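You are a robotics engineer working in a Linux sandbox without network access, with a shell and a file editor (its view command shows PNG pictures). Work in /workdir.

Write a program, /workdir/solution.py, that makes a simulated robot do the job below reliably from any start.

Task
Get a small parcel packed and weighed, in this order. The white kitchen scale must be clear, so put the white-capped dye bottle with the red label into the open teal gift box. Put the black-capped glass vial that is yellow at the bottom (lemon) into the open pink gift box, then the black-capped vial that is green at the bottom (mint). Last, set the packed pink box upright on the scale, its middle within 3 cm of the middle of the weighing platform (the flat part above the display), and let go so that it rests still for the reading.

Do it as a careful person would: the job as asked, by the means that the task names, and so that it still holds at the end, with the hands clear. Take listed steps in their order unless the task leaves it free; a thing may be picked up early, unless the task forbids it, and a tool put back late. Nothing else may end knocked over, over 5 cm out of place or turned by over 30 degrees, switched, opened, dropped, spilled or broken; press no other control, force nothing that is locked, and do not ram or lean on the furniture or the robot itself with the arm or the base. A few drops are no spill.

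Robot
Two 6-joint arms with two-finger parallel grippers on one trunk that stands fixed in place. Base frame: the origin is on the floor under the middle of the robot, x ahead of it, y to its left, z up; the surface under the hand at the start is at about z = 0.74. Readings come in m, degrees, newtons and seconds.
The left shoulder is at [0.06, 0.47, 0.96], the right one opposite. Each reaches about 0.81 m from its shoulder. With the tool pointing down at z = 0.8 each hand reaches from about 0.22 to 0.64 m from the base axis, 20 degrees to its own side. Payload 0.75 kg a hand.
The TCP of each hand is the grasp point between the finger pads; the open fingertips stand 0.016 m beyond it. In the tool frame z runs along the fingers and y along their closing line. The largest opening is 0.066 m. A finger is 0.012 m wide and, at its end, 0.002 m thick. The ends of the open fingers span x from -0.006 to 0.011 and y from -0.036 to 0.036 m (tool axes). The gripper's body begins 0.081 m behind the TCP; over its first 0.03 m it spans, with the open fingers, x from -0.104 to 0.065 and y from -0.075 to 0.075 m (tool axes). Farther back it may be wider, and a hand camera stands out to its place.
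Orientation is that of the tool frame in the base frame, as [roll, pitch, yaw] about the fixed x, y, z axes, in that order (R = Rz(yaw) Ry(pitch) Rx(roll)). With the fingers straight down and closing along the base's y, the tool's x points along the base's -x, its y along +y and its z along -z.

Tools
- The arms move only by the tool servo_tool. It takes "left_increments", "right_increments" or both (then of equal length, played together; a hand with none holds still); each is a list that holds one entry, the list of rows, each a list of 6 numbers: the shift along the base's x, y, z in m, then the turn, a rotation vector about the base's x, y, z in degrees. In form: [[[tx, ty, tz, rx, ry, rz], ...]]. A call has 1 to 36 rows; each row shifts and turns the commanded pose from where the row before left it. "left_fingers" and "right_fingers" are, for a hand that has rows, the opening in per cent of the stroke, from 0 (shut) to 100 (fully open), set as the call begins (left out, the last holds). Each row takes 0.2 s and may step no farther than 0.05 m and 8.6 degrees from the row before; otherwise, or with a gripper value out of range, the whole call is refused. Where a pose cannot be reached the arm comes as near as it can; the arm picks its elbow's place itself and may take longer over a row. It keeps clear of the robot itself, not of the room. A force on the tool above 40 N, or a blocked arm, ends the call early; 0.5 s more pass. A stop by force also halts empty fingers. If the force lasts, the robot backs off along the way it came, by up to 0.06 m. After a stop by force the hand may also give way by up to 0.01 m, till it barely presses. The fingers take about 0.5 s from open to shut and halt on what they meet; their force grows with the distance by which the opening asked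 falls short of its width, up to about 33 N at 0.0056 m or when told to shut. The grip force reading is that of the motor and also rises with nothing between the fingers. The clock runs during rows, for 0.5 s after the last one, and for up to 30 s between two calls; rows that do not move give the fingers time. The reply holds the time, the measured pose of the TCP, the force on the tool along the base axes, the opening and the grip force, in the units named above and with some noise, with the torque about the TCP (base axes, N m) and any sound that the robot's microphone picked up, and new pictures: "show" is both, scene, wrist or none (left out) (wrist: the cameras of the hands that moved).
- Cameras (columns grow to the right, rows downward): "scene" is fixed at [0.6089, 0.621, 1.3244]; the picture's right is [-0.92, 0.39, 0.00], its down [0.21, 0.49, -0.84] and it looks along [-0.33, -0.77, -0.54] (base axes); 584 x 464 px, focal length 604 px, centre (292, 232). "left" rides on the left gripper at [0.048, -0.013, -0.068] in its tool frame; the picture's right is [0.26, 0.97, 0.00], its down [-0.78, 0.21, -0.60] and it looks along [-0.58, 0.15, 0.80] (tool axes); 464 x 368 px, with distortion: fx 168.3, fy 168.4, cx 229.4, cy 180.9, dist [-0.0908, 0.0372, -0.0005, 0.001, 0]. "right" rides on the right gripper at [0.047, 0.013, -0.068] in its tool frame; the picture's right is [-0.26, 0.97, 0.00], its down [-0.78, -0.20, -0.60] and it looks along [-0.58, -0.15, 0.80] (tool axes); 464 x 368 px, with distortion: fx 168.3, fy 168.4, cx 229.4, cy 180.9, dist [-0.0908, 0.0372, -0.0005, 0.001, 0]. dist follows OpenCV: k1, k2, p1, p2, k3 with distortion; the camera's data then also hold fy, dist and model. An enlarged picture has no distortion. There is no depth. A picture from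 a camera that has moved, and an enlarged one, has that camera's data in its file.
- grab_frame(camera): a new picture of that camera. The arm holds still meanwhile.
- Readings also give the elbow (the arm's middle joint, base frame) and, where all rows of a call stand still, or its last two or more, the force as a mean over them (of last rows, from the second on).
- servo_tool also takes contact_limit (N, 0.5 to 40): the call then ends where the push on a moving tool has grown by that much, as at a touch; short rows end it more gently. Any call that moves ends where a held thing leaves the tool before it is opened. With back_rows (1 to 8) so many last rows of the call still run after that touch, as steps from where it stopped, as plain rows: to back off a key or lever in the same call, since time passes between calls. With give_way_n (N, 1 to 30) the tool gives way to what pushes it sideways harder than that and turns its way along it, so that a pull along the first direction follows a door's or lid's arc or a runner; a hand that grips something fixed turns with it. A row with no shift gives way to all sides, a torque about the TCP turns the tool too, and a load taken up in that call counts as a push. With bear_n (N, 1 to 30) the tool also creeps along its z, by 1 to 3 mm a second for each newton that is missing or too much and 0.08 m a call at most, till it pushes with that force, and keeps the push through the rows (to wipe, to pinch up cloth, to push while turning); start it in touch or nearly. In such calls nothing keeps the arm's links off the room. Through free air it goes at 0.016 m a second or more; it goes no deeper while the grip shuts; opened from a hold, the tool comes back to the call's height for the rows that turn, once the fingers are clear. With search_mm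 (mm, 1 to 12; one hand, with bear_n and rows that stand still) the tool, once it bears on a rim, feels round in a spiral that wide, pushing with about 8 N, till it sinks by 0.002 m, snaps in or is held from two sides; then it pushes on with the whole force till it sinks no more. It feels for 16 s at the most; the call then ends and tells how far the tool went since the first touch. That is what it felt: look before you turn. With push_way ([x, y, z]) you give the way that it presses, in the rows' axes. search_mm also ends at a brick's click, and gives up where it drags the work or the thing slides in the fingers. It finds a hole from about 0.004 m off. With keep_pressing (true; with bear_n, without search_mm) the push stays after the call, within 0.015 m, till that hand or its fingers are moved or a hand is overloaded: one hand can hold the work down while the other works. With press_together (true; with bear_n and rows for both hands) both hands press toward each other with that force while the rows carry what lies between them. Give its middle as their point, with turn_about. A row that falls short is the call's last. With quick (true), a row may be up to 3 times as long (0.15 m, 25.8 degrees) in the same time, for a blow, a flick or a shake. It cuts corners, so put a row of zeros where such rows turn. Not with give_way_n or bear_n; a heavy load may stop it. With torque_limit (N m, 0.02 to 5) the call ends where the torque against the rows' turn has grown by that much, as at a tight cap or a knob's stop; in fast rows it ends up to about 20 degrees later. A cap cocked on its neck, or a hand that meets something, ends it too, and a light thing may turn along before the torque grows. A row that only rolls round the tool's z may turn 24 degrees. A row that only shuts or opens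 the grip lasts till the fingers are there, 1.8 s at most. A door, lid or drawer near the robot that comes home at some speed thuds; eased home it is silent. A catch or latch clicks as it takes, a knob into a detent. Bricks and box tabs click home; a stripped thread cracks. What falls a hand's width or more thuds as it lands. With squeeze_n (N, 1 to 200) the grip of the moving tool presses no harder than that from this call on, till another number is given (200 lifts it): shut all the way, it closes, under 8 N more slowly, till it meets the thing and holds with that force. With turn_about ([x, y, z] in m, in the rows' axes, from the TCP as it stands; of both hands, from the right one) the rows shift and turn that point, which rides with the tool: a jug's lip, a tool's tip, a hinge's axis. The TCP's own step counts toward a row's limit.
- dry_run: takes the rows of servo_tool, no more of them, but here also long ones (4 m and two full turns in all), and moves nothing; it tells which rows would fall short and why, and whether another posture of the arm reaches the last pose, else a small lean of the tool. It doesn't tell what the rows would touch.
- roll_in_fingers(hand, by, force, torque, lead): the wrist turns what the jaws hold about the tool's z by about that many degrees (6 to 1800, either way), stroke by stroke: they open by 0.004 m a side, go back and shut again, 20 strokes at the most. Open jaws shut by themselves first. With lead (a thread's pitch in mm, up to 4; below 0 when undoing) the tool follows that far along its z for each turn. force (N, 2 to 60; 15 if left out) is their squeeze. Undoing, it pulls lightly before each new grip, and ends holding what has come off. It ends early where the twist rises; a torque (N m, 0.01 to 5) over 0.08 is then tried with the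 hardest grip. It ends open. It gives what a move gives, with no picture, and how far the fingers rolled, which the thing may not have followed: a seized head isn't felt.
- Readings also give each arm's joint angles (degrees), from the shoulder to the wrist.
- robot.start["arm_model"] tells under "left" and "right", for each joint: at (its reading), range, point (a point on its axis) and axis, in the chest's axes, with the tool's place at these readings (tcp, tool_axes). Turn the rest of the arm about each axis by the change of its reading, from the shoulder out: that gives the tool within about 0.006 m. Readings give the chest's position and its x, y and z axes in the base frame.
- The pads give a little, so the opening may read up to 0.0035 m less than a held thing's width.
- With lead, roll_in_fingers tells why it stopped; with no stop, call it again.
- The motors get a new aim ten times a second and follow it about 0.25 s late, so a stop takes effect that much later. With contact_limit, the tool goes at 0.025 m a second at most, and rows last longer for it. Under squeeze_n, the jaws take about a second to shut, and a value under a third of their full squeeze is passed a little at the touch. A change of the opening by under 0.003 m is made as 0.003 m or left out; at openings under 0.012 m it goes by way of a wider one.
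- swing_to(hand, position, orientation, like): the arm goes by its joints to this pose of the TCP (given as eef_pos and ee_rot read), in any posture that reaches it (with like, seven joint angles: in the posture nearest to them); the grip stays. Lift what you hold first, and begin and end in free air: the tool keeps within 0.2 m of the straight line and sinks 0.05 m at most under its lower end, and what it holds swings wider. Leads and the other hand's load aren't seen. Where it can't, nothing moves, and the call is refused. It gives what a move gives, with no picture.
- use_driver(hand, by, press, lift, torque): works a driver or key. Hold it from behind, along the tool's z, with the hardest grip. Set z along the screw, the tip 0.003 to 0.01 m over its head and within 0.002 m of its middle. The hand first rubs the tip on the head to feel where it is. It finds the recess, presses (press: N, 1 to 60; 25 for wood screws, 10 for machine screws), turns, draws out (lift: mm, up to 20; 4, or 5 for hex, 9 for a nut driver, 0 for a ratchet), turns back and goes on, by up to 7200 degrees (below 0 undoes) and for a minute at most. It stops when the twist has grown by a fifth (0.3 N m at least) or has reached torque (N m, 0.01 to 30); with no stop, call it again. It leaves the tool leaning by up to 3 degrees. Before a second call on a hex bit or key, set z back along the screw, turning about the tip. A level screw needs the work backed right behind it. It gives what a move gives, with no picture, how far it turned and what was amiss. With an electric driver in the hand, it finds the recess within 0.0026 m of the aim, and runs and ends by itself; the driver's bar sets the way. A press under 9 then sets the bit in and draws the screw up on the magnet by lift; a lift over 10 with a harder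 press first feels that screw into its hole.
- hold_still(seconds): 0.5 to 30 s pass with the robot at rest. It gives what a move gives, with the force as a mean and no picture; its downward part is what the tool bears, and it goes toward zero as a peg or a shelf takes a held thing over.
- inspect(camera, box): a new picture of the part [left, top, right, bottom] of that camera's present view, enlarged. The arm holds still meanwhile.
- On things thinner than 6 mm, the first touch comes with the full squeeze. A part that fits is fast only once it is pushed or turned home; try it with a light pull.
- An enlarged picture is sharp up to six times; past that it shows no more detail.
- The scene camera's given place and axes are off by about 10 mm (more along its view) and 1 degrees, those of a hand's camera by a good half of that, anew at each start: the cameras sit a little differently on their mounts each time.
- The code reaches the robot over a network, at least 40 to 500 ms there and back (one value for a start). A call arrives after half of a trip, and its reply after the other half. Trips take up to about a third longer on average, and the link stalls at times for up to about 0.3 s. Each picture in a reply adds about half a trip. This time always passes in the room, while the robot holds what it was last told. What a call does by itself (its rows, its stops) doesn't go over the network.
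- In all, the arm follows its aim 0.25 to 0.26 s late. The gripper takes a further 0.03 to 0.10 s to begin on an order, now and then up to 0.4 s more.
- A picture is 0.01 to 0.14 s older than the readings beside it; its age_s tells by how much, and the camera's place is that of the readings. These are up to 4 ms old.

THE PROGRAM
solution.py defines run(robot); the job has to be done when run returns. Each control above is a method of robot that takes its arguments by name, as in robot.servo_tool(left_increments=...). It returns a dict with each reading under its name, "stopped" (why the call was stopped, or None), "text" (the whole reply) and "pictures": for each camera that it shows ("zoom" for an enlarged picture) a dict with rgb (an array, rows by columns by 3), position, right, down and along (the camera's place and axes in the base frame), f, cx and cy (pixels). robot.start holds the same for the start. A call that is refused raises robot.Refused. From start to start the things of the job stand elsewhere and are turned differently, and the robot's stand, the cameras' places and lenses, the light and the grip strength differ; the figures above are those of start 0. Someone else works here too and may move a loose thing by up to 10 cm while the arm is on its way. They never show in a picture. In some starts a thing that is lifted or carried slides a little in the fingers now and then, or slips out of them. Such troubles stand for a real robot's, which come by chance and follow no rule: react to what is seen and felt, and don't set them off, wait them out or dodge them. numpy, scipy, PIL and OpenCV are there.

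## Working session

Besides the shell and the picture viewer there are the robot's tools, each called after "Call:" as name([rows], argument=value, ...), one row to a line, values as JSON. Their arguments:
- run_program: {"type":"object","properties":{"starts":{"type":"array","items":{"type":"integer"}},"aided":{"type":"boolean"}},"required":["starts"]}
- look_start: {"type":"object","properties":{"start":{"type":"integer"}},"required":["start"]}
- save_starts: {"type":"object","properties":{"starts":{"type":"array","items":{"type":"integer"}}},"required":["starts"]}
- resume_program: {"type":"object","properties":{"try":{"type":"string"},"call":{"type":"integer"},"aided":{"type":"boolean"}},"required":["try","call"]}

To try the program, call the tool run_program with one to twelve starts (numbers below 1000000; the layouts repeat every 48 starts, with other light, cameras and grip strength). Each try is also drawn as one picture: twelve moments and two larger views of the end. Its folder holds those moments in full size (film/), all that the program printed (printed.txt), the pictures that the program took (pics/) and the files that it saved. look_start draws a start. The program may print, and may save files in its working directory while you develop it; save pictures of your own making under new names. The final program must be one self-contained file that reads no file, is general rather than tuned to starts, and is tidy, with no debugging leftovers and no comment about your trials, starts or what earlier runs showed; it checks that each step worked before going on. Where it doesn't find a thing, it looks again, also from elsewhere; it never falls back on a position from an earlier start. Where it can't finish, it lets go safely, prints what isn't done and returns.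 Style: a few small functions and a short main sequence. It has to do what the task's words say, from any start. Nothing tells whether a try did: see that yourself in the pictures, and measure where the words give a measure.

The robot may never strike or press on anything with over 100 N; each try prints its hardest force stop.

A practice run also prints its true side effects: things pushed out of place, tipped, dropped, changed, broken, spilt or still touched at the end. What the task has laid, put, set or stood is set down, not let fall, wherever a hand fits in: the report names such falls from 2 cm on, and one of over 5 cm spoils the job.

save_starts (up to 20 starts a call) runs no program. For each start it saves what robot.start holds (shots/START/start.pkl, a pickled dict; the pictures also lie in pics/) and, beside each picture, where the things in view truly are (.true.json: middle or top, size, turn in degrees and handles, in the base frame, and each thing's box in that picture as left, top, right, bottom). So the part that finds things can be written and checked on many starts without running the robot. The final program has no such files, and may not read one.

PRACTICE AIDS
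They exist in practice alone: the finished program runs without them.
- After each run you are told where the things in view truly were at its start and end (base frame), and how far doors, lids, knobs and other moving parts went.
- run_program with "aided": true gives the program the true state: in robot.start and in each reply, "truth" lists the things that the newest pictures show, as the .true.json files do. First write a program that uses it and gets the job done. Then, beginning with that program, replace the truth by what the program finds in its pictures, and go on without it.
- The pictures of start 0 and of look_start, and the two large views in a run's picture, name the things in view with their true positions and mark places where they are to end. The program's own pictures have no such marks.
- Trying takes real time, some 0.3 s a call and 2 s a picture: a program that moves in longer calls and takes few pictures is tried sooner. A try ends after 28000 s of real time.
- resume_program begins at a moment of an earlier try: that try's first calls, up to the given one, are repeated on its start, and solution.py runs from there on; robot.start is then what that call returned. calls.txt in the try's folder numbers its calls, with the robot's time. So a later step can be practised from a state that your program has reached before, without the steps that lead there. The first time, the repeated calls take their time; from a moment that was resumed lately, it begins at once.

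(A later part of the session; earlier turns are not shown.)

View /workdir/v/w.png

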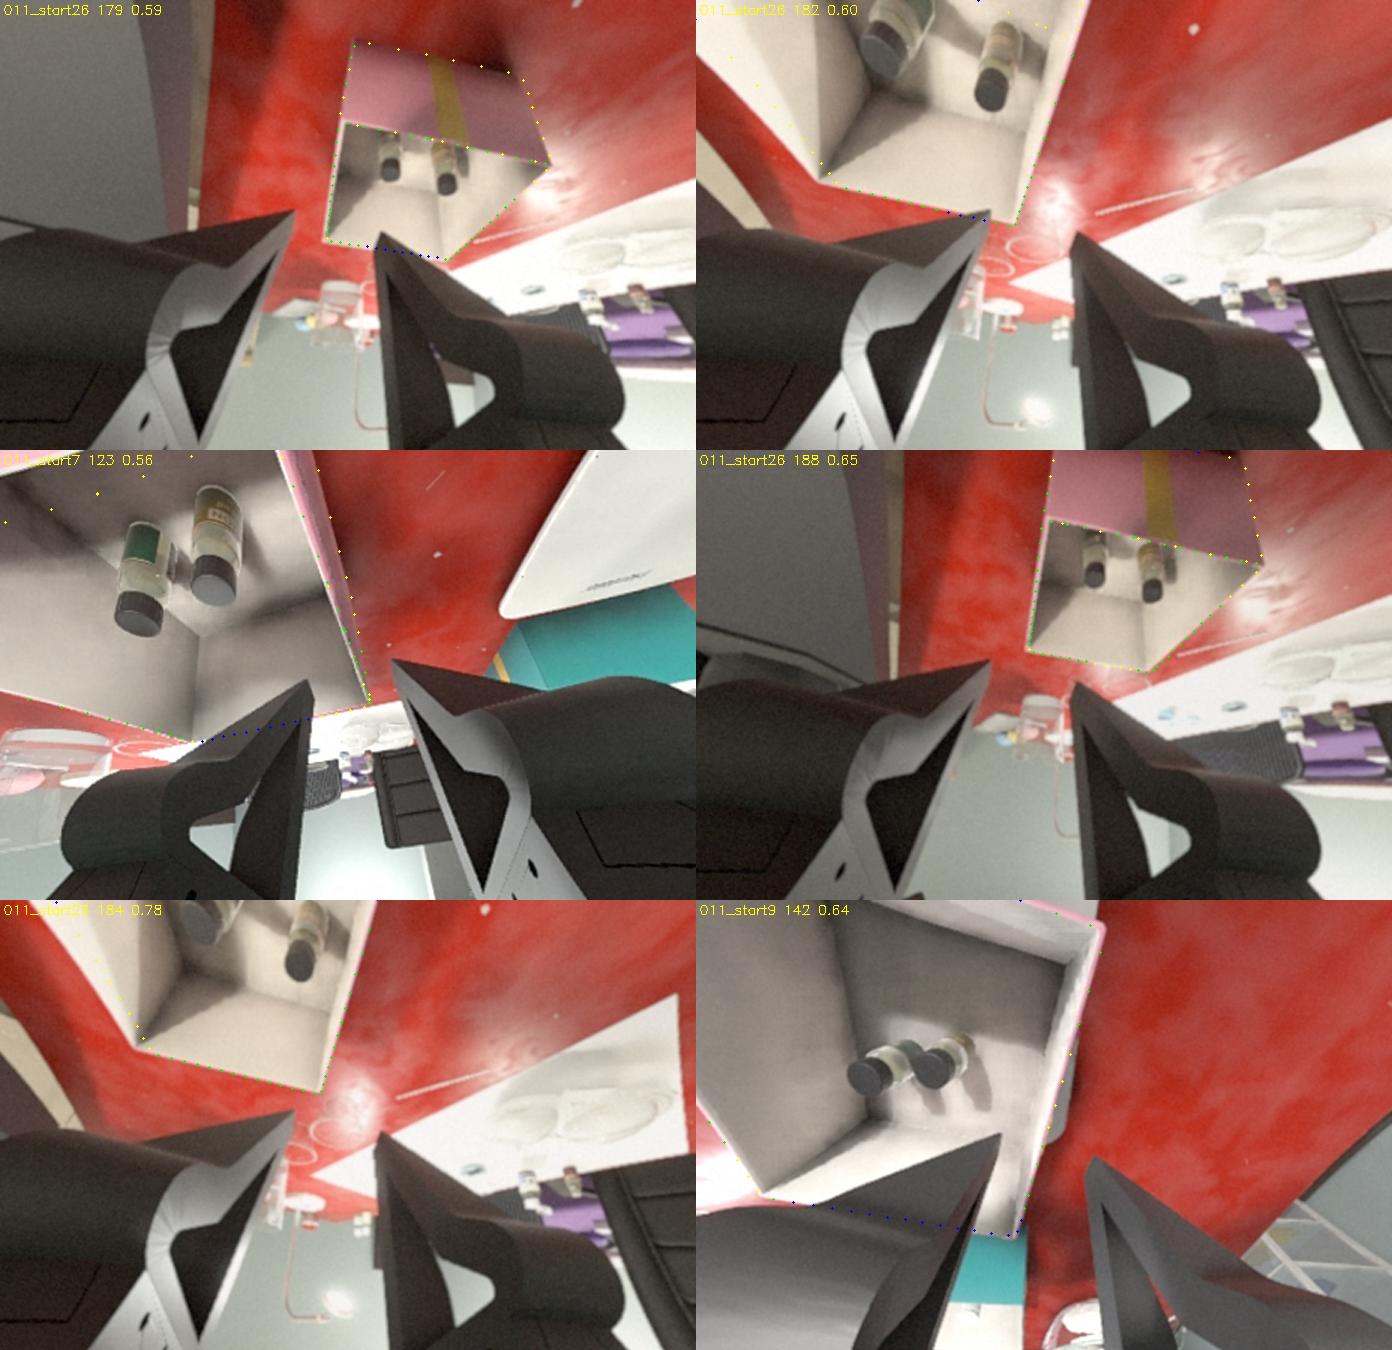

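```bash
cd /workdir && ls && wc -l final.py && sed -n 1,420p final.py
```

```text
__pycache__
a.txt
b.txt
build.sh
ds.py
ed.py
final.py
final_v1.py
head.py
maps.py
mkset.py
mont.py
ov.py
pics
replay.py
runs
sets
shots
solution.py
start0
stats.py
t1.py
t10.py
t11.py
t12.py
t13.py
t14.py
t15.py
t16.py
t17.py
t18.py
t19.py
t2.py
t20.py
t21.py
t22.py
t23.py
t24.py
t25.py
t26.py
t27.py
t28.py
t29.py
t3.py
t4.py
t5.py
t6.py
t7.py
t8.py
t9.py
tab.py
tail.py
v
vis.py
1101 final.py
"""Packs a parcel and sets it on the kitchen scale.

Things are found by fitting their outlines to the edges in a picture. Each of them is then moved in the
same way: plan a grip and a place with room for the hand, close in by eye, carry, set down by touch, check.
"""
from contextlib import suppress
from dataclasses import dataclass
from functools import cache, partial

import cv2
import numpy as np
from scipy.spatial.transform import Rotation

UP = np.array([0.0, 0.0, 1.0])
TABLE = 0.74
WORK_MIDDLE, WORK_HALF = np.array([0.49, 0.0, TABLE]), np.array([0.3, 0.42])
NEARBY = np.array([0.12, 0.12])
STAND_FRONT, STAND_TOP = 0.18, 0.83
TRAVEL_HEIGHT = 0.94
TILTS = range(0, 49, 4)
TRIES = 9

STROKE = 0.066
ARM_LENGTH, HAND_LENGTH = 0.606, 0.2
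EASY_STRETCH, FULL_STRETCH = 0.566, 0.58
PAD = np.array([0.003, 0.0, 0.008])
LENS = np.array([0.048, 0.0, -0.068])
# A finger's cross-sections in the tool frame: z, lowest x, highest x, thickness.
FINGER = np.array([[16, -2, 8, 3], [-20, -16, 16, 18], [-32, -21, 18, 21], [-46, -28, 27, 23], [-68, -24, 20, 23]]) / 1000
# Opposite corners of the rail, the top plate, the camera and the housing.
HAND_BLOCKS = np.array([[[-25, -75, -72], [15, 75, -72]], [[-35, -50, -92], [30, 50, -92]],
                        [[39, -25, -90], [62, 25, -70]], [[-102, -21, -95], [-62, 21, -95]]]) / 1000

PINK, TEAL, PALE, WHITE, DARK, GLASS, UNRED, ANY = range(8)


class Setback(Exception):
    """Something went wrong that a new try may put right."""


class Impasse(Exception):
    """The job can't go on."""


# ---------------------------------------------------------------- geometry

def turn(axis, degrees):
    return Rotation.from_rotvec(np.multiply(axis, degrees), degrees=True).as_matrix()


def twist(start, end):
    """The rotation vector, in degrees, that turns one orientation into another."""
    return Rotation.from_matrix(end @ start.T).as_rotvec(degrees=True)


def length(v):
    return np.linalg.norm(v, axis=-1)


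def unit(v):
    return v / (length(v)[..., None] + 1e-12)


def level(v):
    return v * [1.0, 1.0, 0.0]


def bearing(v):
    return np.degrees(np.arctan2(v[..., 1], v[..., 0]))


def ramp(v, zero, one):
    return np.clip((v - zero) / (one - zero), 0, 1)


def grid(low, high, step):
    ticks = [np.linspace(a, b, int(np.ceil(abs(b - a) / step - 1e-6)) + 1) for a, b in zip(low, high)]
    return np.stack(np.meshgrid(*ticks), -1).reshape(-1, 3)


def ring(radius, height, angles):
    angles = np.asarray(angles, float)
    return np.c_[radius * np.cos(angles), radius * np.sin(angles), np.full(len(angles), height)]


def tool_axes(heading, tilt, bank=0):
    """Fingers down, leaning by tilt toward the heading and by bank to its side."""
    return turn(UP, heading) @ turn([1, 0, 0], bank) @ turn([0, -1, 0], tilt) @ np.diag([-1.0, 1.0, -1.0])


def heading_of(R):
    return bearing(R[:, 1]) - 90


def pinch(value, fine, limit):
    """A cost that starts where a value stops being fine, and is 1 at its limit."""
    return np.maximum((value - fine) / (limit - fine), 0) ** 4


@dataclass
class Pose:
    p: np.ndarray
    R: np.ndarray

    def out(self, points):
        return np.asarray(points) @ self.R.T + self.p

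    def into(self, points):
        return (np.asarray(points) - self.p) @ self.R

    def __mul__(self, other):
        return Pose(self.out(other.p), self.R @ other.R)

    def inverse(self):
        return Pose(-self.p @ self.R, self.R.T)

    def shifted(self, by):
        return Pose(self.p + by, self.R)

    def at_height(self, z):
        return self.shifted((z - self.p[2]) * UP)

    def backed_off(self):
        """A pose at travel height from which the hand's camera sees where the fingers will be."""
        return self.shifted(self.R[:, 2] * (TRAVEL_HEIGHT - self.p[2]) / min(self.R[2, 2], -0.8)).at_height(TRAVEL_HEIGHT)


# ---------------------------------------------------------------- pictures

class View:
    """A picture with its corrected camera, and a map for each kind of surface."""

    def __init__(self, picture, correction):
        self.picture = picture
        self.eye = correction.out(picture["position"])
        self.axes = np.array([picture["right"], picture["down"], picture["along"]]) @ correction.R.T
        self.rgb = cv2.GaussianBlur(picture["rgb"].astype(np.float32), (0, 0), 0.8) + 6
        r, g, b = np.moveaxis(self.rgb, 2, 0)
        warm, blue, light = np.log(r / g), np.log(b / g), np.maximum(r, g)
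        pink = ramp(warm, .2, .35) * ramp(warm, 1.2, .9) * ramp(blue + .08 * warm, .06, .14) * ramp(light, 30, 45)
        teal = ramp(warm, -.2, -.45) * ramp(abs(blue), .4, .25)
        grey = ramp(np.hypot(warm, blue), .5, .25)
        self.tone = np.sqrt(self.rgb)
        self.maps = np.stack([pink - teal, teal - pink, grey * ramp(light, 25, 45), grey * ramp(light, 60, 100),
                              -1.5 * np.log(light), -1.5 * np.log(np.maximum(r - .8 * g, 0) + 12), -3 * warm, np.log(g)], -1)
        self.clear = np.zeros(r.shape, np.uint8)
        self.uncover()

    def uncover(self):
        self.clear[2:-2, 2:-2] = 1

    def cover(self, points):
        """Marks what lies behind the hull of these points as hidden."""
        points = points[unit(points - self.eye) @ self.axes[2] > 0.35]
        if len(points) > 2:
            hull = cv2.convexHull(self.project(points).astype(np.int32))
            cv2.fillConvexPoly(self.clear, hull, 0)
            cv2.polylines(self.clear, [hull], True, 0, 5)

    def project(self, points):
        c = self.picture
        q = (np.asarray(points) - self.eye) @ self.axes.T
        x, y = np.moveaxis(np.clip(q[..., :2] / np.maximum(q[..., 2:], 1e-4), -4, 4), -1, 0)
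        if "dist" in c:
            k1, k2, p1, p2, _ = c["dist"]
            rr = x * x + y * y
            k = 1 + rr * (k1 + rr * k2)
            x, y = x * k + 2 * p1 * x * y + p2 * (rr + 2 * x * x), y * k + p1 * (rr + 2 * y * y) + 2 * p2 * x * y
        return np.stack([c["cx"] + c["f"] * x, c["cy"] + c.get("fy", c["f"]) * y], -1) - 0.5

    def pixels_per_metre(self, point):
        return self.picture["f"] / max((point - self.eye) @ self.axes[2], 0.6 * length(point - self.eye))

    def index(self, uv):
        h, w = self.clear.shape
        return np.clip(uv[..., 1] + .5, 0, h - 1).astype(int), np.clip(uv[..., 0] + .5, 0, w - 1).astype(int)

    def colours(self, points):
        """The colours at those of the points that can be seen, or None if they are too few."""
        at = self.index(self.project(points))
        seen = self.clear[at] > 0
        return self.rgb[at][seen] if seen.mean() > 0.3 else None

    def colour(self, points):
        colours = self.colours(points)
        return None if colours is None else np.median(colours, 0)

    def across(self, edges, pose):
        """Middles of the projected segments, and unit normals toward the surface that they bound."""
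        a, b = self.project(pose.out(edges[:, :3])), self.project(pose.out(edges[:, 3:6]))
        along = unit(b - a)
        return (a + b) / 2, np.stack([along[..., 1], -along[..., 0]], -1)

    def contrast(self, uv, step, kind):
        """How much more a surface shows just inside than just outside, and whether both places can be seen."""
        inner, outer = self.index(uv + step), self.index(uv - step)
        seen = self.clear[inner] & self.clear[outer]
        more = np.clip(self.maps[inner + (kind,)] - self.maps[outer + (kind,)], -1, 1) * seen
        return np.where(kind == ANY, abs(more), more), seen


def path(points, kind):
    """Segments along the points; seen from the camera, the surface `kind` lies on their left."""
    return np.c_[points[:-1], points[1:], np.full(len(points) - 1, kind)]


def line(a, b, kind, n):
    return path(np.linspace(a, b, n + 1), kind)


def best_place(view, edges, places, R, margin):
    """The score and the pose of the place at which these edges agree best with the picture."""
    uv, normal = view.across(edges, Pose(places[:, None], R))
    width = max(margin * view.pixels_per_metre(places.mean(0)), 1.5)
    contrast, seen = view.contrast(uv, normal * width, edges[:, 6].astype(int))
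    score = contrast.sum(1) / (0.5 * seen.sum(1) + 0.5 * len(edges))
    return score.max(), Pose(places[score.argmax()], R)


def find_edges(view, edges, pose, reach, width):
    """For each segment: the nearest fitting edge in the picture, its normal, its strength, and whether it's in view."""
    uv, normal = view.across(edges, pose)
    offsets = np.linspace(-reach, reach, 2 * int(2 * reach) + 1)
    probe = uv[:, None] + offsets[:, None] * normal[:, None]
    kind = edges[:, 6:].astype(int)
    fits, seen = view.contrast(probe, normal[:, None] * width, kind)
    fits = np.where(kind == ANY, seen, fits)
    inner, outer = (cv2.remap(view.tone, (probe + side * normal[:, None]).astype(np.float32), None, cv2.INTER_LINEAR)
                    for side in (1, -1))
    sharp = length(inner - outer)
    best = np.arange(len(edges)), (sharp * ramp(fits, 0.1, 0.5) * (1 - 0.5 * (offsets / reach) ** 2)).argmax(1)
    return probe[best], normal, ramp(sharp[best], 0.25, 0.8) * ramp(fits[best], 0.15, 0.5), seen[:, len(offsets) // 2]


@dataclass
class Fit:
    pose: Pose
    match: float
    seen: float
    spread: np.ndarray
    marks: bool | None = None  # whether the thing's own marks show; None where they are out of sight

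    @property
    def worth(self):
        return self.match * np.sqrt(self.seen)


def refine(view, outline, start, slack, reach):
    """Moves a pose till the outline lies on the picture's edges. slack: likely shifts (m) and turns (degrees)."""
    def moved(x):
        return Pose(start.p + x[:3] * slack[:3], turn(x[3:], slack[3:]) @ start.R)

    x, zoom = np.zeros(6), view.pixels_per_metre(start.p)
    for span in np.geomspace(max(reach * zoom, 3.0), 2.5, 6):
        edges = outline(moved(x).into(view.eye))
        target, normal, strength, seen = find_edges(view, edges, moved(x), span, max(0.3 * reach * zoom, 2.0))
        for _ in range(3):
            miss, *nudged = (((target - view.across(edges, moved(x + d))[0]) * normal).sum(1)
                             for d in 1e-3 * np.eye(7, 6, -1))
            slope = (miss - nudged) / 1e-3
            weighted = slope * strength / (1 + (miss / (0.35 * span)) ** 2) ** 2 / (0.6 * span) ** 2
            doubt = np.linalg.inv(weighted @ slope.T + np.eye(6))
            x = x + doubt @ (weighted @ miss - x)
    match = (strength * seen * ramp(abs(miss) / max(0.0006 * zoom, 1), 2.0, 1.0)).sum() / max(seen.sum(), 1)
    return Fit(moved(x), match, seen.mean(), np.sqrt(np.diag(doubt)) * slack)


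# ---------------------------------------------------------------- things

class Thing:
    """A thing's frame has its origin in the middle of its foot. pose is where it was last seen."""
    margin, slack = 0.008, np.array([0.012, 0.012, 0.006, 1.5, 1.5, 8])
    look_alikes = (0,)

    def __init__(self, name):
        self.name, self.pose, self.contents = name, None, []

    def seen_at(self, pose):
        self.pose = pose

    def middle(self, pose=None):
        return (pose or self.pose).out(self.height / 2 * UP)

    def stance(self, R):
        """The resting pose nearest to an orientation, from the point on the ground under the thing's middle."""
        return Pose(np.zeros(3), turn(UP, bearing(R[:, 0])))

    def searches(self):
        """Sets of stances in which to look for the thing, each with the margin (m) by which its edges may be off."""
        yield [self.stance(turn(UP, angle)) for angle in range(0, self.symmetry, 10)], self.margin

    def inset(self, points):
        """How far inside the thing's footprint the points lie."""
        beyond = abs(self.pose.into(points)[..., :2]) - self.half
        return -length(np.maximum(beyond, 0)) - np.minimum(beyond.max(-1), 0)

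    def aside(self, points):
        return -self.inset(points)

    def distance(self, points, hollow):
        """How far the points are from the thing, below zero within it; or, if it's hollow, from its walls."""
        aside, above = self.aside(points), self.pose.into(points)[..., 2] - self.height
        aside = abs(aside) if hollow else aside
        return np.hypot(np.maximum(aside, 0), np.maximum(above, 0)) + np.minimum(np.maximum(aside, above), 0)

    def grasp(self, point, R):
        """The tool's pose for a grip at a point of the thing, with the fingertips kept off the ground."""
        tool = Pose(self.pose.out(point) - R @ PAD, R)
        spare = tool.out(hand_points(self.opening))[:, 2].min() - self.pose.out(self.surface())[:, 2].min()
        return tool.shifted(max(0.003 - spare, 0) * UP)


class Scale(Thing):
    """Its x axis points away from the display."""
    half, height = np.array([0.11, 0.085]), 0.018
    pan, button = np.array([0.018, 0.0, 0.018]), np.array([-0.086, -0.055, 0.0])
    symmetry, look_alikes = 180, (0, 180)

    def outline(self, eye):
        (x, y), z, c = self.half, self.height, 0.015
        sides = [([x, c - y], [x, y - c]), ([x - c, y], [c - x, y]), ([-x, y - c], [-x, c - y]), ([c - x, -y], [x - c, -y])]
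        facing = np.array([eye[0] - x, eye[1] - y, -eye[0] - x, -eye[1] - y]) > 0
        rim = [line([*a, z - 0.005 * near], [*b, z - 0.005 * near], WHITE, 14) for (a, b), near in zip(sides, facing)]
        button = path(ring(0.009, z, np.linspace(0, 2 * np.pi, 11)) + self.button, DARK)
        display = [line([-0.074, -0.027, z], [-0.074, 0.027, z], DARK, 5), line([-0.097, 0.027, z], [-0.097, -0.027, z], DARK, 5)]
        return np.vstack(rim + display + [button])

    def shows(self, view, pose):
        """Whether the button and the display, as far as they are in sight, are dark on a white top."""
        angles, strip = np.arange(12) * np.pi / 6, grid([0, -0.022, 0], [0.008, 0.022, 0], 0.004)
        marks = [(ring(0.005, 0, angles) + self.button, ring(0.014, 0, angles) + self.button, 0.75),
                 (strip - [0.087, 0, 0], strip - [0.068, 0, 0], 0.92)]
        verdicts = []
        for mark, beside, darker in marks:
            mark, beside = (view.colour(pose.out(part + self.height * UP)) for part in (mark, beside))
            if mark is not None and beside is not None:
                verdicts.append(mark[0] < darker * beside[0] and beside[0] < 1.5 * beside[1])
        return all(verdicts) if verdicts else None

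    def spots(self):
        return self.pose.out([self.pan]), 0.0

    def bears(self, box):
        """Whether the box stands upright on the middle of the platform."""
        miss = box.pose.p - self.pose.out(self.pan)
        return length(level(miss)) < 0.018 and abs(miss[2]) < 0.012 and box.pose.R[2, 2] > 0.99


class Box(Thing):
    half, height, floor = np.array([0.0655, 0.0655]), 0.097, 0.004
    corners = half[0] * np.array([[1, -1, 0], [1, 1, 0], [-1, 1, 0], [-1, -1, 0]])
    walls = list(zip(corners, np.roll(corners, -1, 0)))
    symmetry = 90
    width, opening = 0.002, 0.034
    pace, droop = 0.007, 0.012

    def __init__(self, name, colour):
        super().__init__(name)
        self.colour = colour

    def seen_at(self, pose):
        """Takes the box to have turned as little as its looks allow, and its contents to have gone along."""
        if self.pose:
            quarters = round(bearing(self.pose.R.T @ pose.R[:, 0]) / 90)
            pose = Pose(pose.p, pose.R @ turn(UP, -90 * quarters))
        for thing in self.contents:
            thing.pose = pose * self.pose.inverse() * thing.pose
        self.pose = pose

    def outline(self, eye):
        facing = np.array([eye[0], eye[1], -eye[0], -eye[1]]) > self.half[0] + 0.06 * (eye[2] - self.height)
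        top, parts = self.height * UP, []
        for i, (a, b) in enumerate(self.walls):
            parts.append(line(a + top, b + top, PALE, 14))
            if facing[i]:
                parts += [line(b + top, a + top, self.colour, 6), line(a, b, self.colour, 6)]
                if not facing[i - 1]:
                    parts.append(line(a + top, a, self.colour, 6))
                if not facing[(i + 1) % 4]:
                    parts.append(line(b, b + top, self.colour, 6))
        return np.vstack(parts)

    def shows(self, view, pose):
        """Whether the outer walls have the box's colour."""
        eye = pose.into(view.eye)
        points = [a + (b - a) * along + height * UP for a, b in self.walls if unit(eye - a) @ unit(a + b) > 0.12
                  for along in (0.12, 0.22, 0.32, 0.68, 0.78, 0.88) for height in (0.025, 0.05, 0.075)]
        at = view.index(view.project(pose.out(np.reshape(points, (-1, 3)))))
        if view.clear[at].sum() > 7:
            return bool(np.average(view.maps[at + (self.colour,)] > 0.3, weights=view.clear[at]) > 0.4)

    def surface(self):
        return np.vstack([np.linspace(a, b, 10) + z * UP for a, b in self.walls for z in (0, self.height)])

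    def screens(self, eye, point):
        """The walls whose planes lie between the eye and a point."""
        eye, point = self.pose.into([eye, point])
        return [self.pose.out(grid(a, b + self.height * UP, 0.015)) for a, b in self.walls
                if ((eye - a) @ (a + b)) * ((point - a) @ (a + b)) < 0]

    def grips(self):
        """Sets of like grips, each as a point in the thing's frame, the tool's orientation and a cost."""
        for a, b in self.walls:
            point, along = (a + b) / 2 + (self.height - 0.013) * UP, bearing(self.pose.R @ (b - a))
            yield from ([(point, tool_axes(along + back, tilt), 0)] for back in (0, 180) for tilt in TILTS)

    def spots(self):
        """Places on the floor, and a cost that keeps them a little off the middle, so that a second thing has room."""
        spots = grid([-0.032, -0.032, self.floor], [0.032, 0.032, self.floor], 0.008)
        return self.pose.out(spots), 0.1 * ((length(level(spots)) - 0.02) / 0.02) ** 2

    def bears(self, thing):
        return self.inset(thing.middle()) > 0.004


def lying(R):
    return R[2, 2] < 0.8


class Flask(Thing):
```

```bash
cd /workdir && sed -n 420,780p final.py
```

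```text
class Flask(Thing):
    """A thing that is round about its z axis; it stands, or lies on its side.

    sides: radius, lower and upper height, surface and number of segments of each straight part of the outline.
    arcs: radius, height, surface, on which side that lies (1: above), whether the thing ends there, and segments.
    """
    margin, slack = 0.002, np.array([0.008, 0.008, 0.004, 1.5, 1.5, 8])
    pace, droop = 0.02, 0.0

    def stance(self, R):
        if not lying(R):
            return Pose(np.zeros(3), np.eye(3))
        R = turn(UP, bearing(R[:, 2])) @ turn([0, 1, 0], 90)
        return Pose(self.radius * UP - self.height / 2 * R[:, 2], R)

    def searches(self):
        yield [self.stance(np.eye(3))], self.margin
        yield [self.stance(turn(UP, angle) @ turn([0, 1, 0], 90)) for angle in range(0, 360, 15)], 1.6 * self.margin

    def outline(self, eye):
        toward, away = np.arctan2(eye[1], eye[0]), length(level(eye))
        parts = []
        for r, low, high, kind, n in self.sides:
            if away > 1.5 * r:
                a, b = ring(r, 0, toward + np.arccos(r / away) * np.array([1, -1]))
                parts += [line(a + low * UP, a + high * UP, kind, n), line(b + high * UP, b + low * UP, kind, n)]
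        for r, h, kind, way, at_end, n in self.arcs:
            if at_end and (eye[2] - h) * way < 0:
                parts.append(path(ring(r, h, toward + np.pi + np.linspace(-1.5, 1.5, n + 3) * -way), kind))
            else:
                parts.append(path(ring(r, h, toward + np.linspace(-1.2, 1.2, n + 1) * way), kind))
        return np.vstack(parts)

    def aside(self, points):
        q = self.pose.into(points)
        return np.maximum(length(level(q)) - self.radius, -q[..., 2])

    def surface(self):
        return np.vstack([ring(self.radius, z, np.arange(12) * np.pi / 6) for z in np.linspace(0, self.height, 4)])

    def band(self, view, pose, radius, low, high):
        """Points on the side that faces the camera, between two heights."""
        angles = np.radians(bearing(pose.into(view.eye)) + np.linspace(-55, 55, 11))
        return pose.out(np.vstack([ring(radius, z, angles) for z in np.linspace(low, high, 8)]))

    def grips(self):
        """By the cap if it stands, else across the body."""
        if lying(self.pose.R):
            point, along = 0.42 * self.height * UP, bearing(self.pose.R[:, 2])
            yield from ([(point, tool_axes(along + back + skew, tilt, bank), pinch(abs(skew), 0, 40) + pinch(abs(bank), 0, 22))
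                         for skew in range(-30, 31, 10) for bank in range(-18, 19, 6)] for back in (0, 180) for tilt in range(-24, 41, 8))
        else:
            yield from ([(self.grip_height * UP, tool_axes(heading, tilt), 0) for heading in range(0, 360, 12)] for tilt in TILTS)


class Vial(Flask):
    radius, height, grip_height = 0.0105, 0.059, 0.0515
    width, opening = 0.018, 0.044
    sides = [(.0105, .002, .038, ANY, 7), (.009, .047, .058, GLASS, 5)]
    arcs = [(.0105, .001, ANY, 1, True, 6), (.009, .0465, DARK, 1, False, 10), (.0088, .059, GLASS, -1, True, 10)]

    def __init__(self, name, yellow):
        super().__init__(name)
        self.yellow = yellow

    def shows(self, view, pose):
        """Whether the cap is darker than the shoulder, which doesn't show from straight above."""
        shoulder, cap = (view.colour(self.band(view, pose, *band)) for band in ((.0105, .027, .034), (.009, .049, .056)))
        if shoulder is not None and cap is not None and unit(pose.into(view.eye))[2] < 0.96:
            return bool(cap[1] < 0.8 * shoulder[1])

    def labelled(self, view, pose):
        """Whether the yellowest part of the label is as yellow as this vial's."""
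        label = view.colours(self.band(view, pose, .0105, .003, .022))
        if label is not None:
            return bool(np.percentile(label[:, 2] / label[:, 1], 10) < 0.5) == self.yellow


class Bottle(Flask):
    radius, height, grip_height = 0.0155, 0.0775, 0.067
    width, opening = 0.023, 0.052
    sides = [(.0156, .008, .04, ANY, 4), (.014, .044, .049, DARK, 3), (.0115, .06, .076, ANY, 3)]
    arcs = [(.0157, .0132, UNRED, 1, False, 6), (.0143, .042, DARK, 1, False, 12),
            (.0115, .058, DARK, -1, False, 12), (.0112, .0775, ANY, -1, True, 6)]

    def shows(self, view, pose):
        """Whether a white cap sits on a dark shoulder."""
        shoulder, cap = (view.colour(self.band(view, pose, *band)) for band in ((.014, .0445, .047), (.0115, .061, .072)))
        if shoulder is not None and cap is not None:
            return bool(cap[1] > 1.4 * shoulder[1] and cap[0] < 1.5 * cap[1])

    def labelled(self, view, pose):
        """Whether the label's stripe is redder than the cap."""
        stripe, cap = (view.colour(self.band(view, pose, *band)) for band in ((.0157, .009, .012), (.0115, .061, .072)))
        if stripe is not None:
            return bool(stripe[0] / stripe[2] > cap[0] / cap[2])


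# ---------------------------------------------------------------- cameras and hands

def finger_sections(gap, side):
    return np.array([[[x, side * (gap / 2 + y), z] for x in (x0, x1) for y in (0, thick)] for z, x0, x1, thick in FINGER])


@cache
def hand_points(gap):
    """Points on those parts of the hand that may come near a thing, in the tool frame."""
    depths = np.arange(-0.068, 0.0161, 0.007)
    x0, x1, thick = (np.interp(depths, FINGER[::-1, 0], FINGER[::-1, i]) for i in (1, 2, 3))
    fingers = [grid([a, side * gap / 2, z], [b, side * (gap / 2 + t), z], 0.014)
               for z, a, b, t in zip(depths, x0, x1, thick) for side in (1, -1)]
    return np.vstack(fingers + [grid(low, high, 0.011) for low, high in HAND_BLOCKS])


class Camera:
    def __init__(self, robot, name):
        self.robot, self.name = robot, name
        self.offset = np.zeros(3)
        self.doubt = 2.5

    def view(self):
        return View(self.robot.grab_frame(camera=self.name)["pictures"][self.name], self.correction())

    def close_up(self, view, point):
        """An enlarged picture of what the view shows round a point."""
        size = np.array(view.clear.shape[::-1])
        part = size * np.clip(0.14 * view.pixels_per_metre(point) / size[1], 0.17, 0.5)
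        corner = np.clip(view.project(point) - part / 2, 0, size - part)
        box = [int(v) for v in (*corner, *(corner + part))]
        return View(self.robot.inspect(camera=self.name, box=box)["pictures"]["zoom"], self.correction())


class SceneCamera(Camera):
    def __init__(self, robot, hands):
        super().__init__(robot, "scene")
        self.hands = hands

    def correction(self):
        return Pose(self.offset, np.eye(3))

    def screens(self):
        return [part for hand in self.hands for part in hand.screens() + hand.arm()]


class Hand(Camera):
    """An arm with its gripper and its camera. load is what it holds, hold that thing's pose in the tool frame."""

    def __init__(self, robot, name, side):
        super().__init__(robot, name)
        self.reading = robot.start
        self.shoulder = np.array([0.06, 0.47 * side, 0.96])
        self.rest = Pose(np.array([0.2, 0.4 * side, 1.0]), tool_axes(0, 0))
        self.lookouts = [Pose(np.array([x, y * side, z]), tool_axes(-heading * side, tilt)) for x, y, z, heading, tilt in
                         ((0.33, 0.16, 0.98, 30, 12), (0.22, 0.2, 0.98, 10, 0), (0.28, 0.06, 0.98, 60, 15), (0.48, 0.24, 0.98, 70, 15))]
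        self.lean, self.rise = np.zeros(3), 0.0
        self.load = self.hold = self.taken_at = None
        self.measure_mount()

    def read_pose(self):
        R = Rotation.from_euler("xyz", self.reading[self.name + "_ee_rot"], degrees=True).as_matrix()
        return Pose(np.array(self.reading[self.name + "_eef_pos"]), R)

    def gap(self):
        return self.reading[self.name + "_finger_gap"]

    def support(self):
        return self.reading[self.name + "_ft_force"][2]

    def pose(self):
        """The read pose, corrected by the lean and the rise that the arm shows in its own plane."""
        read = self.read_pose()
        lean = turn(UP, bearing(read.p - self.shoulder)) @ self.lean
        return Pose(read.p + self.rise * UP, turn(lean, 1) @ read.R)

    def correction(self):
        return self.pose() * Pose(self.offset, np.eye(3)) * self.read_pose().inverse()

    def screens(self):
        """Sets of points whose hulls hold the fingers and a flask between them."""
        tool = self.pose()
        sections = [finger_sections(self.gap(), side) for side in (1, -1)]
        parts = [tool.out(np.linspace(a, b, 4).reshape(-1, 3)) for s in sections for a, b in zip(s, s[1:])]
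        if isinstance(self.load, Flask):
            parts.append(self.load.pose.out(self.load.surface() * [1.2, 1.2, 1]))
        return parts

    def arm(self):
        """Sets of points whose hulls hold the rest of the hand and the arm."""
        tool, cube = self.pose(), grid([-0.03] * 3, [0.03] * 3, 0.06)
        joints = [tool.out(-0.1 * UP), tool.out(-HAND_LENGTH * UP), self.reading[self.name + "_elbow"], self.shoulder]
        blocks = np.vstack([grid(low, high - 0.02 * UP, 0.2) for low, high in HAND_BLOCKS])
        return [tool.out(blocks)] + [np.vstack([a + cube, b + cube]) for a, b in zip(joints, joints[1:])]

    def measure_mount(self):
        """Finds where the camera sits on the hand from how the open fingers show in its picture."""
        view, tool = View(self.reading["pictures"][self.name], self.correction()), self.pose()
        corners = np.array([[15.6, 17.6, -20], [8, 3, 16], [8, 0, 16], [-1.3, 0, 16], [-17.8, 4.4, -30]]) / 1000 + [0, STROKE / 2, 0]
        pairs, mirror = ((0, 1, 16), (2, 3, 6), (3, 4, 16)), [1, -1, 1]
        edges = np.vstack([line(corners[a], corners[b], DARK, n) for a, b, n in pairs]
                          + [line(corners[b] * mirror, corners[a] * mirror, DARK, n) for a, b, n in pairs])
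        _, rough = best_place(view, edges, tool.out(grid([-0.015] * 3, [0.015] * 3, 0.0015)), tool.R, 0.001)
        fit = refine(view, lambda eye: edges, rough, np.array([.003, .003, .003, .3, .3, .3]), 0.002)
        self.offset = -tool.into(fit.pose.p) if fit.match > 0.5 else np.zeros(3)

    def measure_lean(self, fits):
        """Finds the arm's lean and rise from things that stand upright on the table."""
        tool, rows, misses = self.pose(), [], []
        for fit in fits:
            (x, y, _), axis = fit.pose.p - tool.p, fit.pose.R[:, 2]
            doubt = np.hypot([*np.radians(fit.spread[3:5]), fit.spread[2]], [0.01, 0.01, 0.002])
            rows.append(np.array([[1, 0, 0], [0, 1, 0], [y, -x, 1]]) / doubt[:, None])
            misses.append(np.array([axis[1], -axis[0], TABLE - fit.pose.p[2]]) / doubt)
        about_x, about_y, rise = np.linalg.lstsq(np.vstack(rows), np.hstack(misses), rcond=None)[0]
        self.lean = self.lean + np.degrees([about_x, about_y, 0]) @ turn(UP, bearing(tool.p - self.shoulder))
        self.rise += rise
        self.doubt = 1

    def faces(self, point):
        return length(level(point - self.pose().p)) < 0.33

    def lookouts_over(self, point):
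        """Poses from which the camera looks down on a point from its left and from its right."""
        way = level(point - self.shoulder)
        place = level(self.shoulder) + unit(way) * min(length(way), 0.62) + 0.8 * UP
        return [Pose(place, tool_axes(bearing(way) + swing, 14)).backed_off() for swing in (-50, 50)]

    def posture(self, p, R):
        """How far the arm is stretched (m), its wrist bent and its hand turned out of the arm's plane (degrees)."""
        wrist = p - HAND_LENGTH * R[:, 2] - self.shoulder
        stretch = length(wrist)
        pitch = np.arcsin(wrist[..., 2] / stretch) - np.arccos(np.minimum(stretch / ARM_LENGTH, 1))
        bend = np.degrees(np.arcsin(np.sin(pitch) * (unit(level(wrist)) @ R[:, 2]) - np.cos(pitch) * R[2, 2]))
        return stretch, bend, abs((heading_of(R) - bearing(wrist) + 180) % 360 - 180)

    def within_reach(self, goal):
        """The goal, leaned outward as far as the arm needs to get there."""
        hinge = unit(np.cross(goal.p - self.shoulder, UP))
        limit = np.interp(goal.p[2], [0.86, 0.9], [FULL_STRETCH, EASY_STRETCH])
        leaned = [turn(hinge, lean) @ goal.R for lean in range(45)]
        return Pose(goal.p, next((R for R in leaned if self.posture(goal.p, R)[0] < limit), leaned[-1]))

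    def step(self, shift=np.zeros(3), rotation=np.zeros(3), gap=None):
        """One move that eases in and out, at a pace that suits the load."""
        rows = np.ceil(max(length(shift), length(rotation) / 170) / (self.load.pace if self.load else 0.03))
        time = np.linspace(0, 1, int(np.clip(rows, 1, 36)) + 1)
        shares = np.diff(3 * time ** 2 - 2 * time ** 3)
        orders = {self.name + "_increments": [np.outer(shares, np.r_[shift, rotation]).tolist()]}
        if gap is not None:
            orders[self.name + "_fingers"] = 100 * gap / STROKE
        self.reading = self.robot.servo_tool(**orders)
        if self.load:
            self.load.pose = self.pose() * self.hold
            if not self.holds(self.load):
                lost, self.load = self.load, None
                raise Setback(f"the {lost.name} has slipped out")
        if self.reading["stopped"]:
            raise Setback(f"the {self.name} hand was stopped: {self.reading['stopped']}")

    def go(self, goal, near):
        """Moves to a pose in free air, making up for the arm's lag."""
        goal = self.within_reach(goal)
        for _ in range(6):
            now = self.pose()
            shift, rotation = goal.p - now.p, twist(now.R, goal.R)
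            if length(level(shift)) < near and -0.025 < shift[2] < 0.012 and length(rotation) < 4:
                return
            self.step(shift, rotation)
        if length(goal.p - self.pose().p) > near + 0.02:
            raise Setback(f"the {self.name} hand doesn't get to its place")

    def sink(self, goal, near):
        """Moves down to a pose. It never goes back up, which would turn the friction in the joints round."""
        goal = self.within_reach(goal)
        for _ in range(7):
            now = self.pose()
            shift, rotation = goal.p - now.p, twist(now.R, goal.R)
            if length(level(shift)) < near and shift[2] > -near and length(rotation) < 3:
                return
            shift[2] = min(shift[2] + (0.002 if shift[2] < -0.012 else 0), 0)
            self.step(shift, rotation)
            if self.support() > 16:
                raise Setback(f"something is in the way of the {self.name} hand")

    def lift(self, height):
        """Moves straight up till the hand is at least that high."""
        goal = self.within_reach(self.pose().at_height(height + 0.008))
        for slack in (0.02, 0.004, 0.004, 0.004, 0.004):
            now = self.pose()
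            if now.p[2] > height - 0.013:
                return
            self.step(((goal.p - now.p)[2] + slack) * UP, twist(now.R, goal.R))

    def travel(self, goal, height=TRAVEL_HEIGHT, near=0.015):
        """Goes up to that height and over to a pose; a wide turn goes by way of the wrist's middle position."""
        self.lift(height)
        now = self.pose()
        if length(twist(now.R, goal.R)) > 100:
            middle = (now.p + goal.p) / 2
            self.go(Pose(middle, turn(UP, bearing(middle - self.shoulder) - heading_of(now.R)) @ now.R), 0.03)
        self.go(goal, near)

    def holds(self, thing):
        return max(thing.width - 0.006, 0.0007) < self.gap() < thing.width + 0.012

    def grip(self, thing, point):
        """Shuts the fingers, which bring the thing's point and its axis into the plane between them."""
        self.step(gap=0)
        if not self.holds(thing):
            self.step(gap=thing.opening)
            raise Setback(f"the grip missed the {thing.name}")
        self.taken_at = self.pose()
        seen = self.taken_at.inverse() * thing.pose
        R = Rotation.align_vectors(seen.R[:, 2] * [1, 0, 1], seen.R[:, 2])[0].as_matrix() @ seen.R
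        self.load, self.hold = thing, Pose(seen.out(point) * [1, 0, 1] - R @ point, R)

    def touch_down(self, goal):
        """Lowers the load in short steps till something bears it; higher than expected, that takes more proof."""
        self.sink(goal.shifted((0.013 + self.load.droop) * UP), 0.005)
        stalls = 0
        for _ in range(20):
            before = self.pose().p[2]
            self.step(-0.003 * UP)
            stalls = stalls + 1 if before - self.pose().p[2] < 0.001 else 0
            if stalls >= (1 if before < goal.p[2] + 0.003 else 2 if self.support() > 12 else 4):
                return
        raise Setback(f"nothing bears the {self.load.name}")

    def release(self):
        self.load = None
        self.step(gap=min(self.gap() + 0.018, STROKE))

    def withdraw(self):
        """Puts back what the hand still holds, and rises."""
        if self.load:
            self.travel(self.taken_at.at_height(TRAVEL_HEIGHT), near=0.008)
            self.touch_down(self.taken_at)
            self.release()
        self.lift(TRAVEL_HEIGHT)


# ---------------------------------------------------------------- the work place

class Bench:
    """What is known of the things on the table, and the means to look again."""

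    def __init__(self, robot):
        self.hands = [Hand(robot, "left", 1), Hand(robot, "right", -1)]
        self.scene, self.active = SceneCamera(robot, self.hands), self.hands[1]
        self.scale, self.pink, self.teal = Scale("scale"), Box("pink box", PINK), Box("teal box", TEAL)
        self.bottle, self.lemon, self.mint = Bottle("dye bottle"), Vial("lemon vial", True), Vial("mint vial", False)
        self.large, self.small = [self.pink, self.teal, self.scale], [self.bottle, self.lemon, self.mint]
        self.tried = []

    def others(self, *but):
        return [t for t in self.large + self.small if t.pose and t not in but]

    def ground(self, points, thing):
        """The points, moved up or down onto whatever would bear the thing there."""
        z = np.full(len(points), TABLE)
        if thing is not self.scale and self.scale.pose:
            z[self.scale.inset(points) > 0] = TABLE + self.scale.height
```

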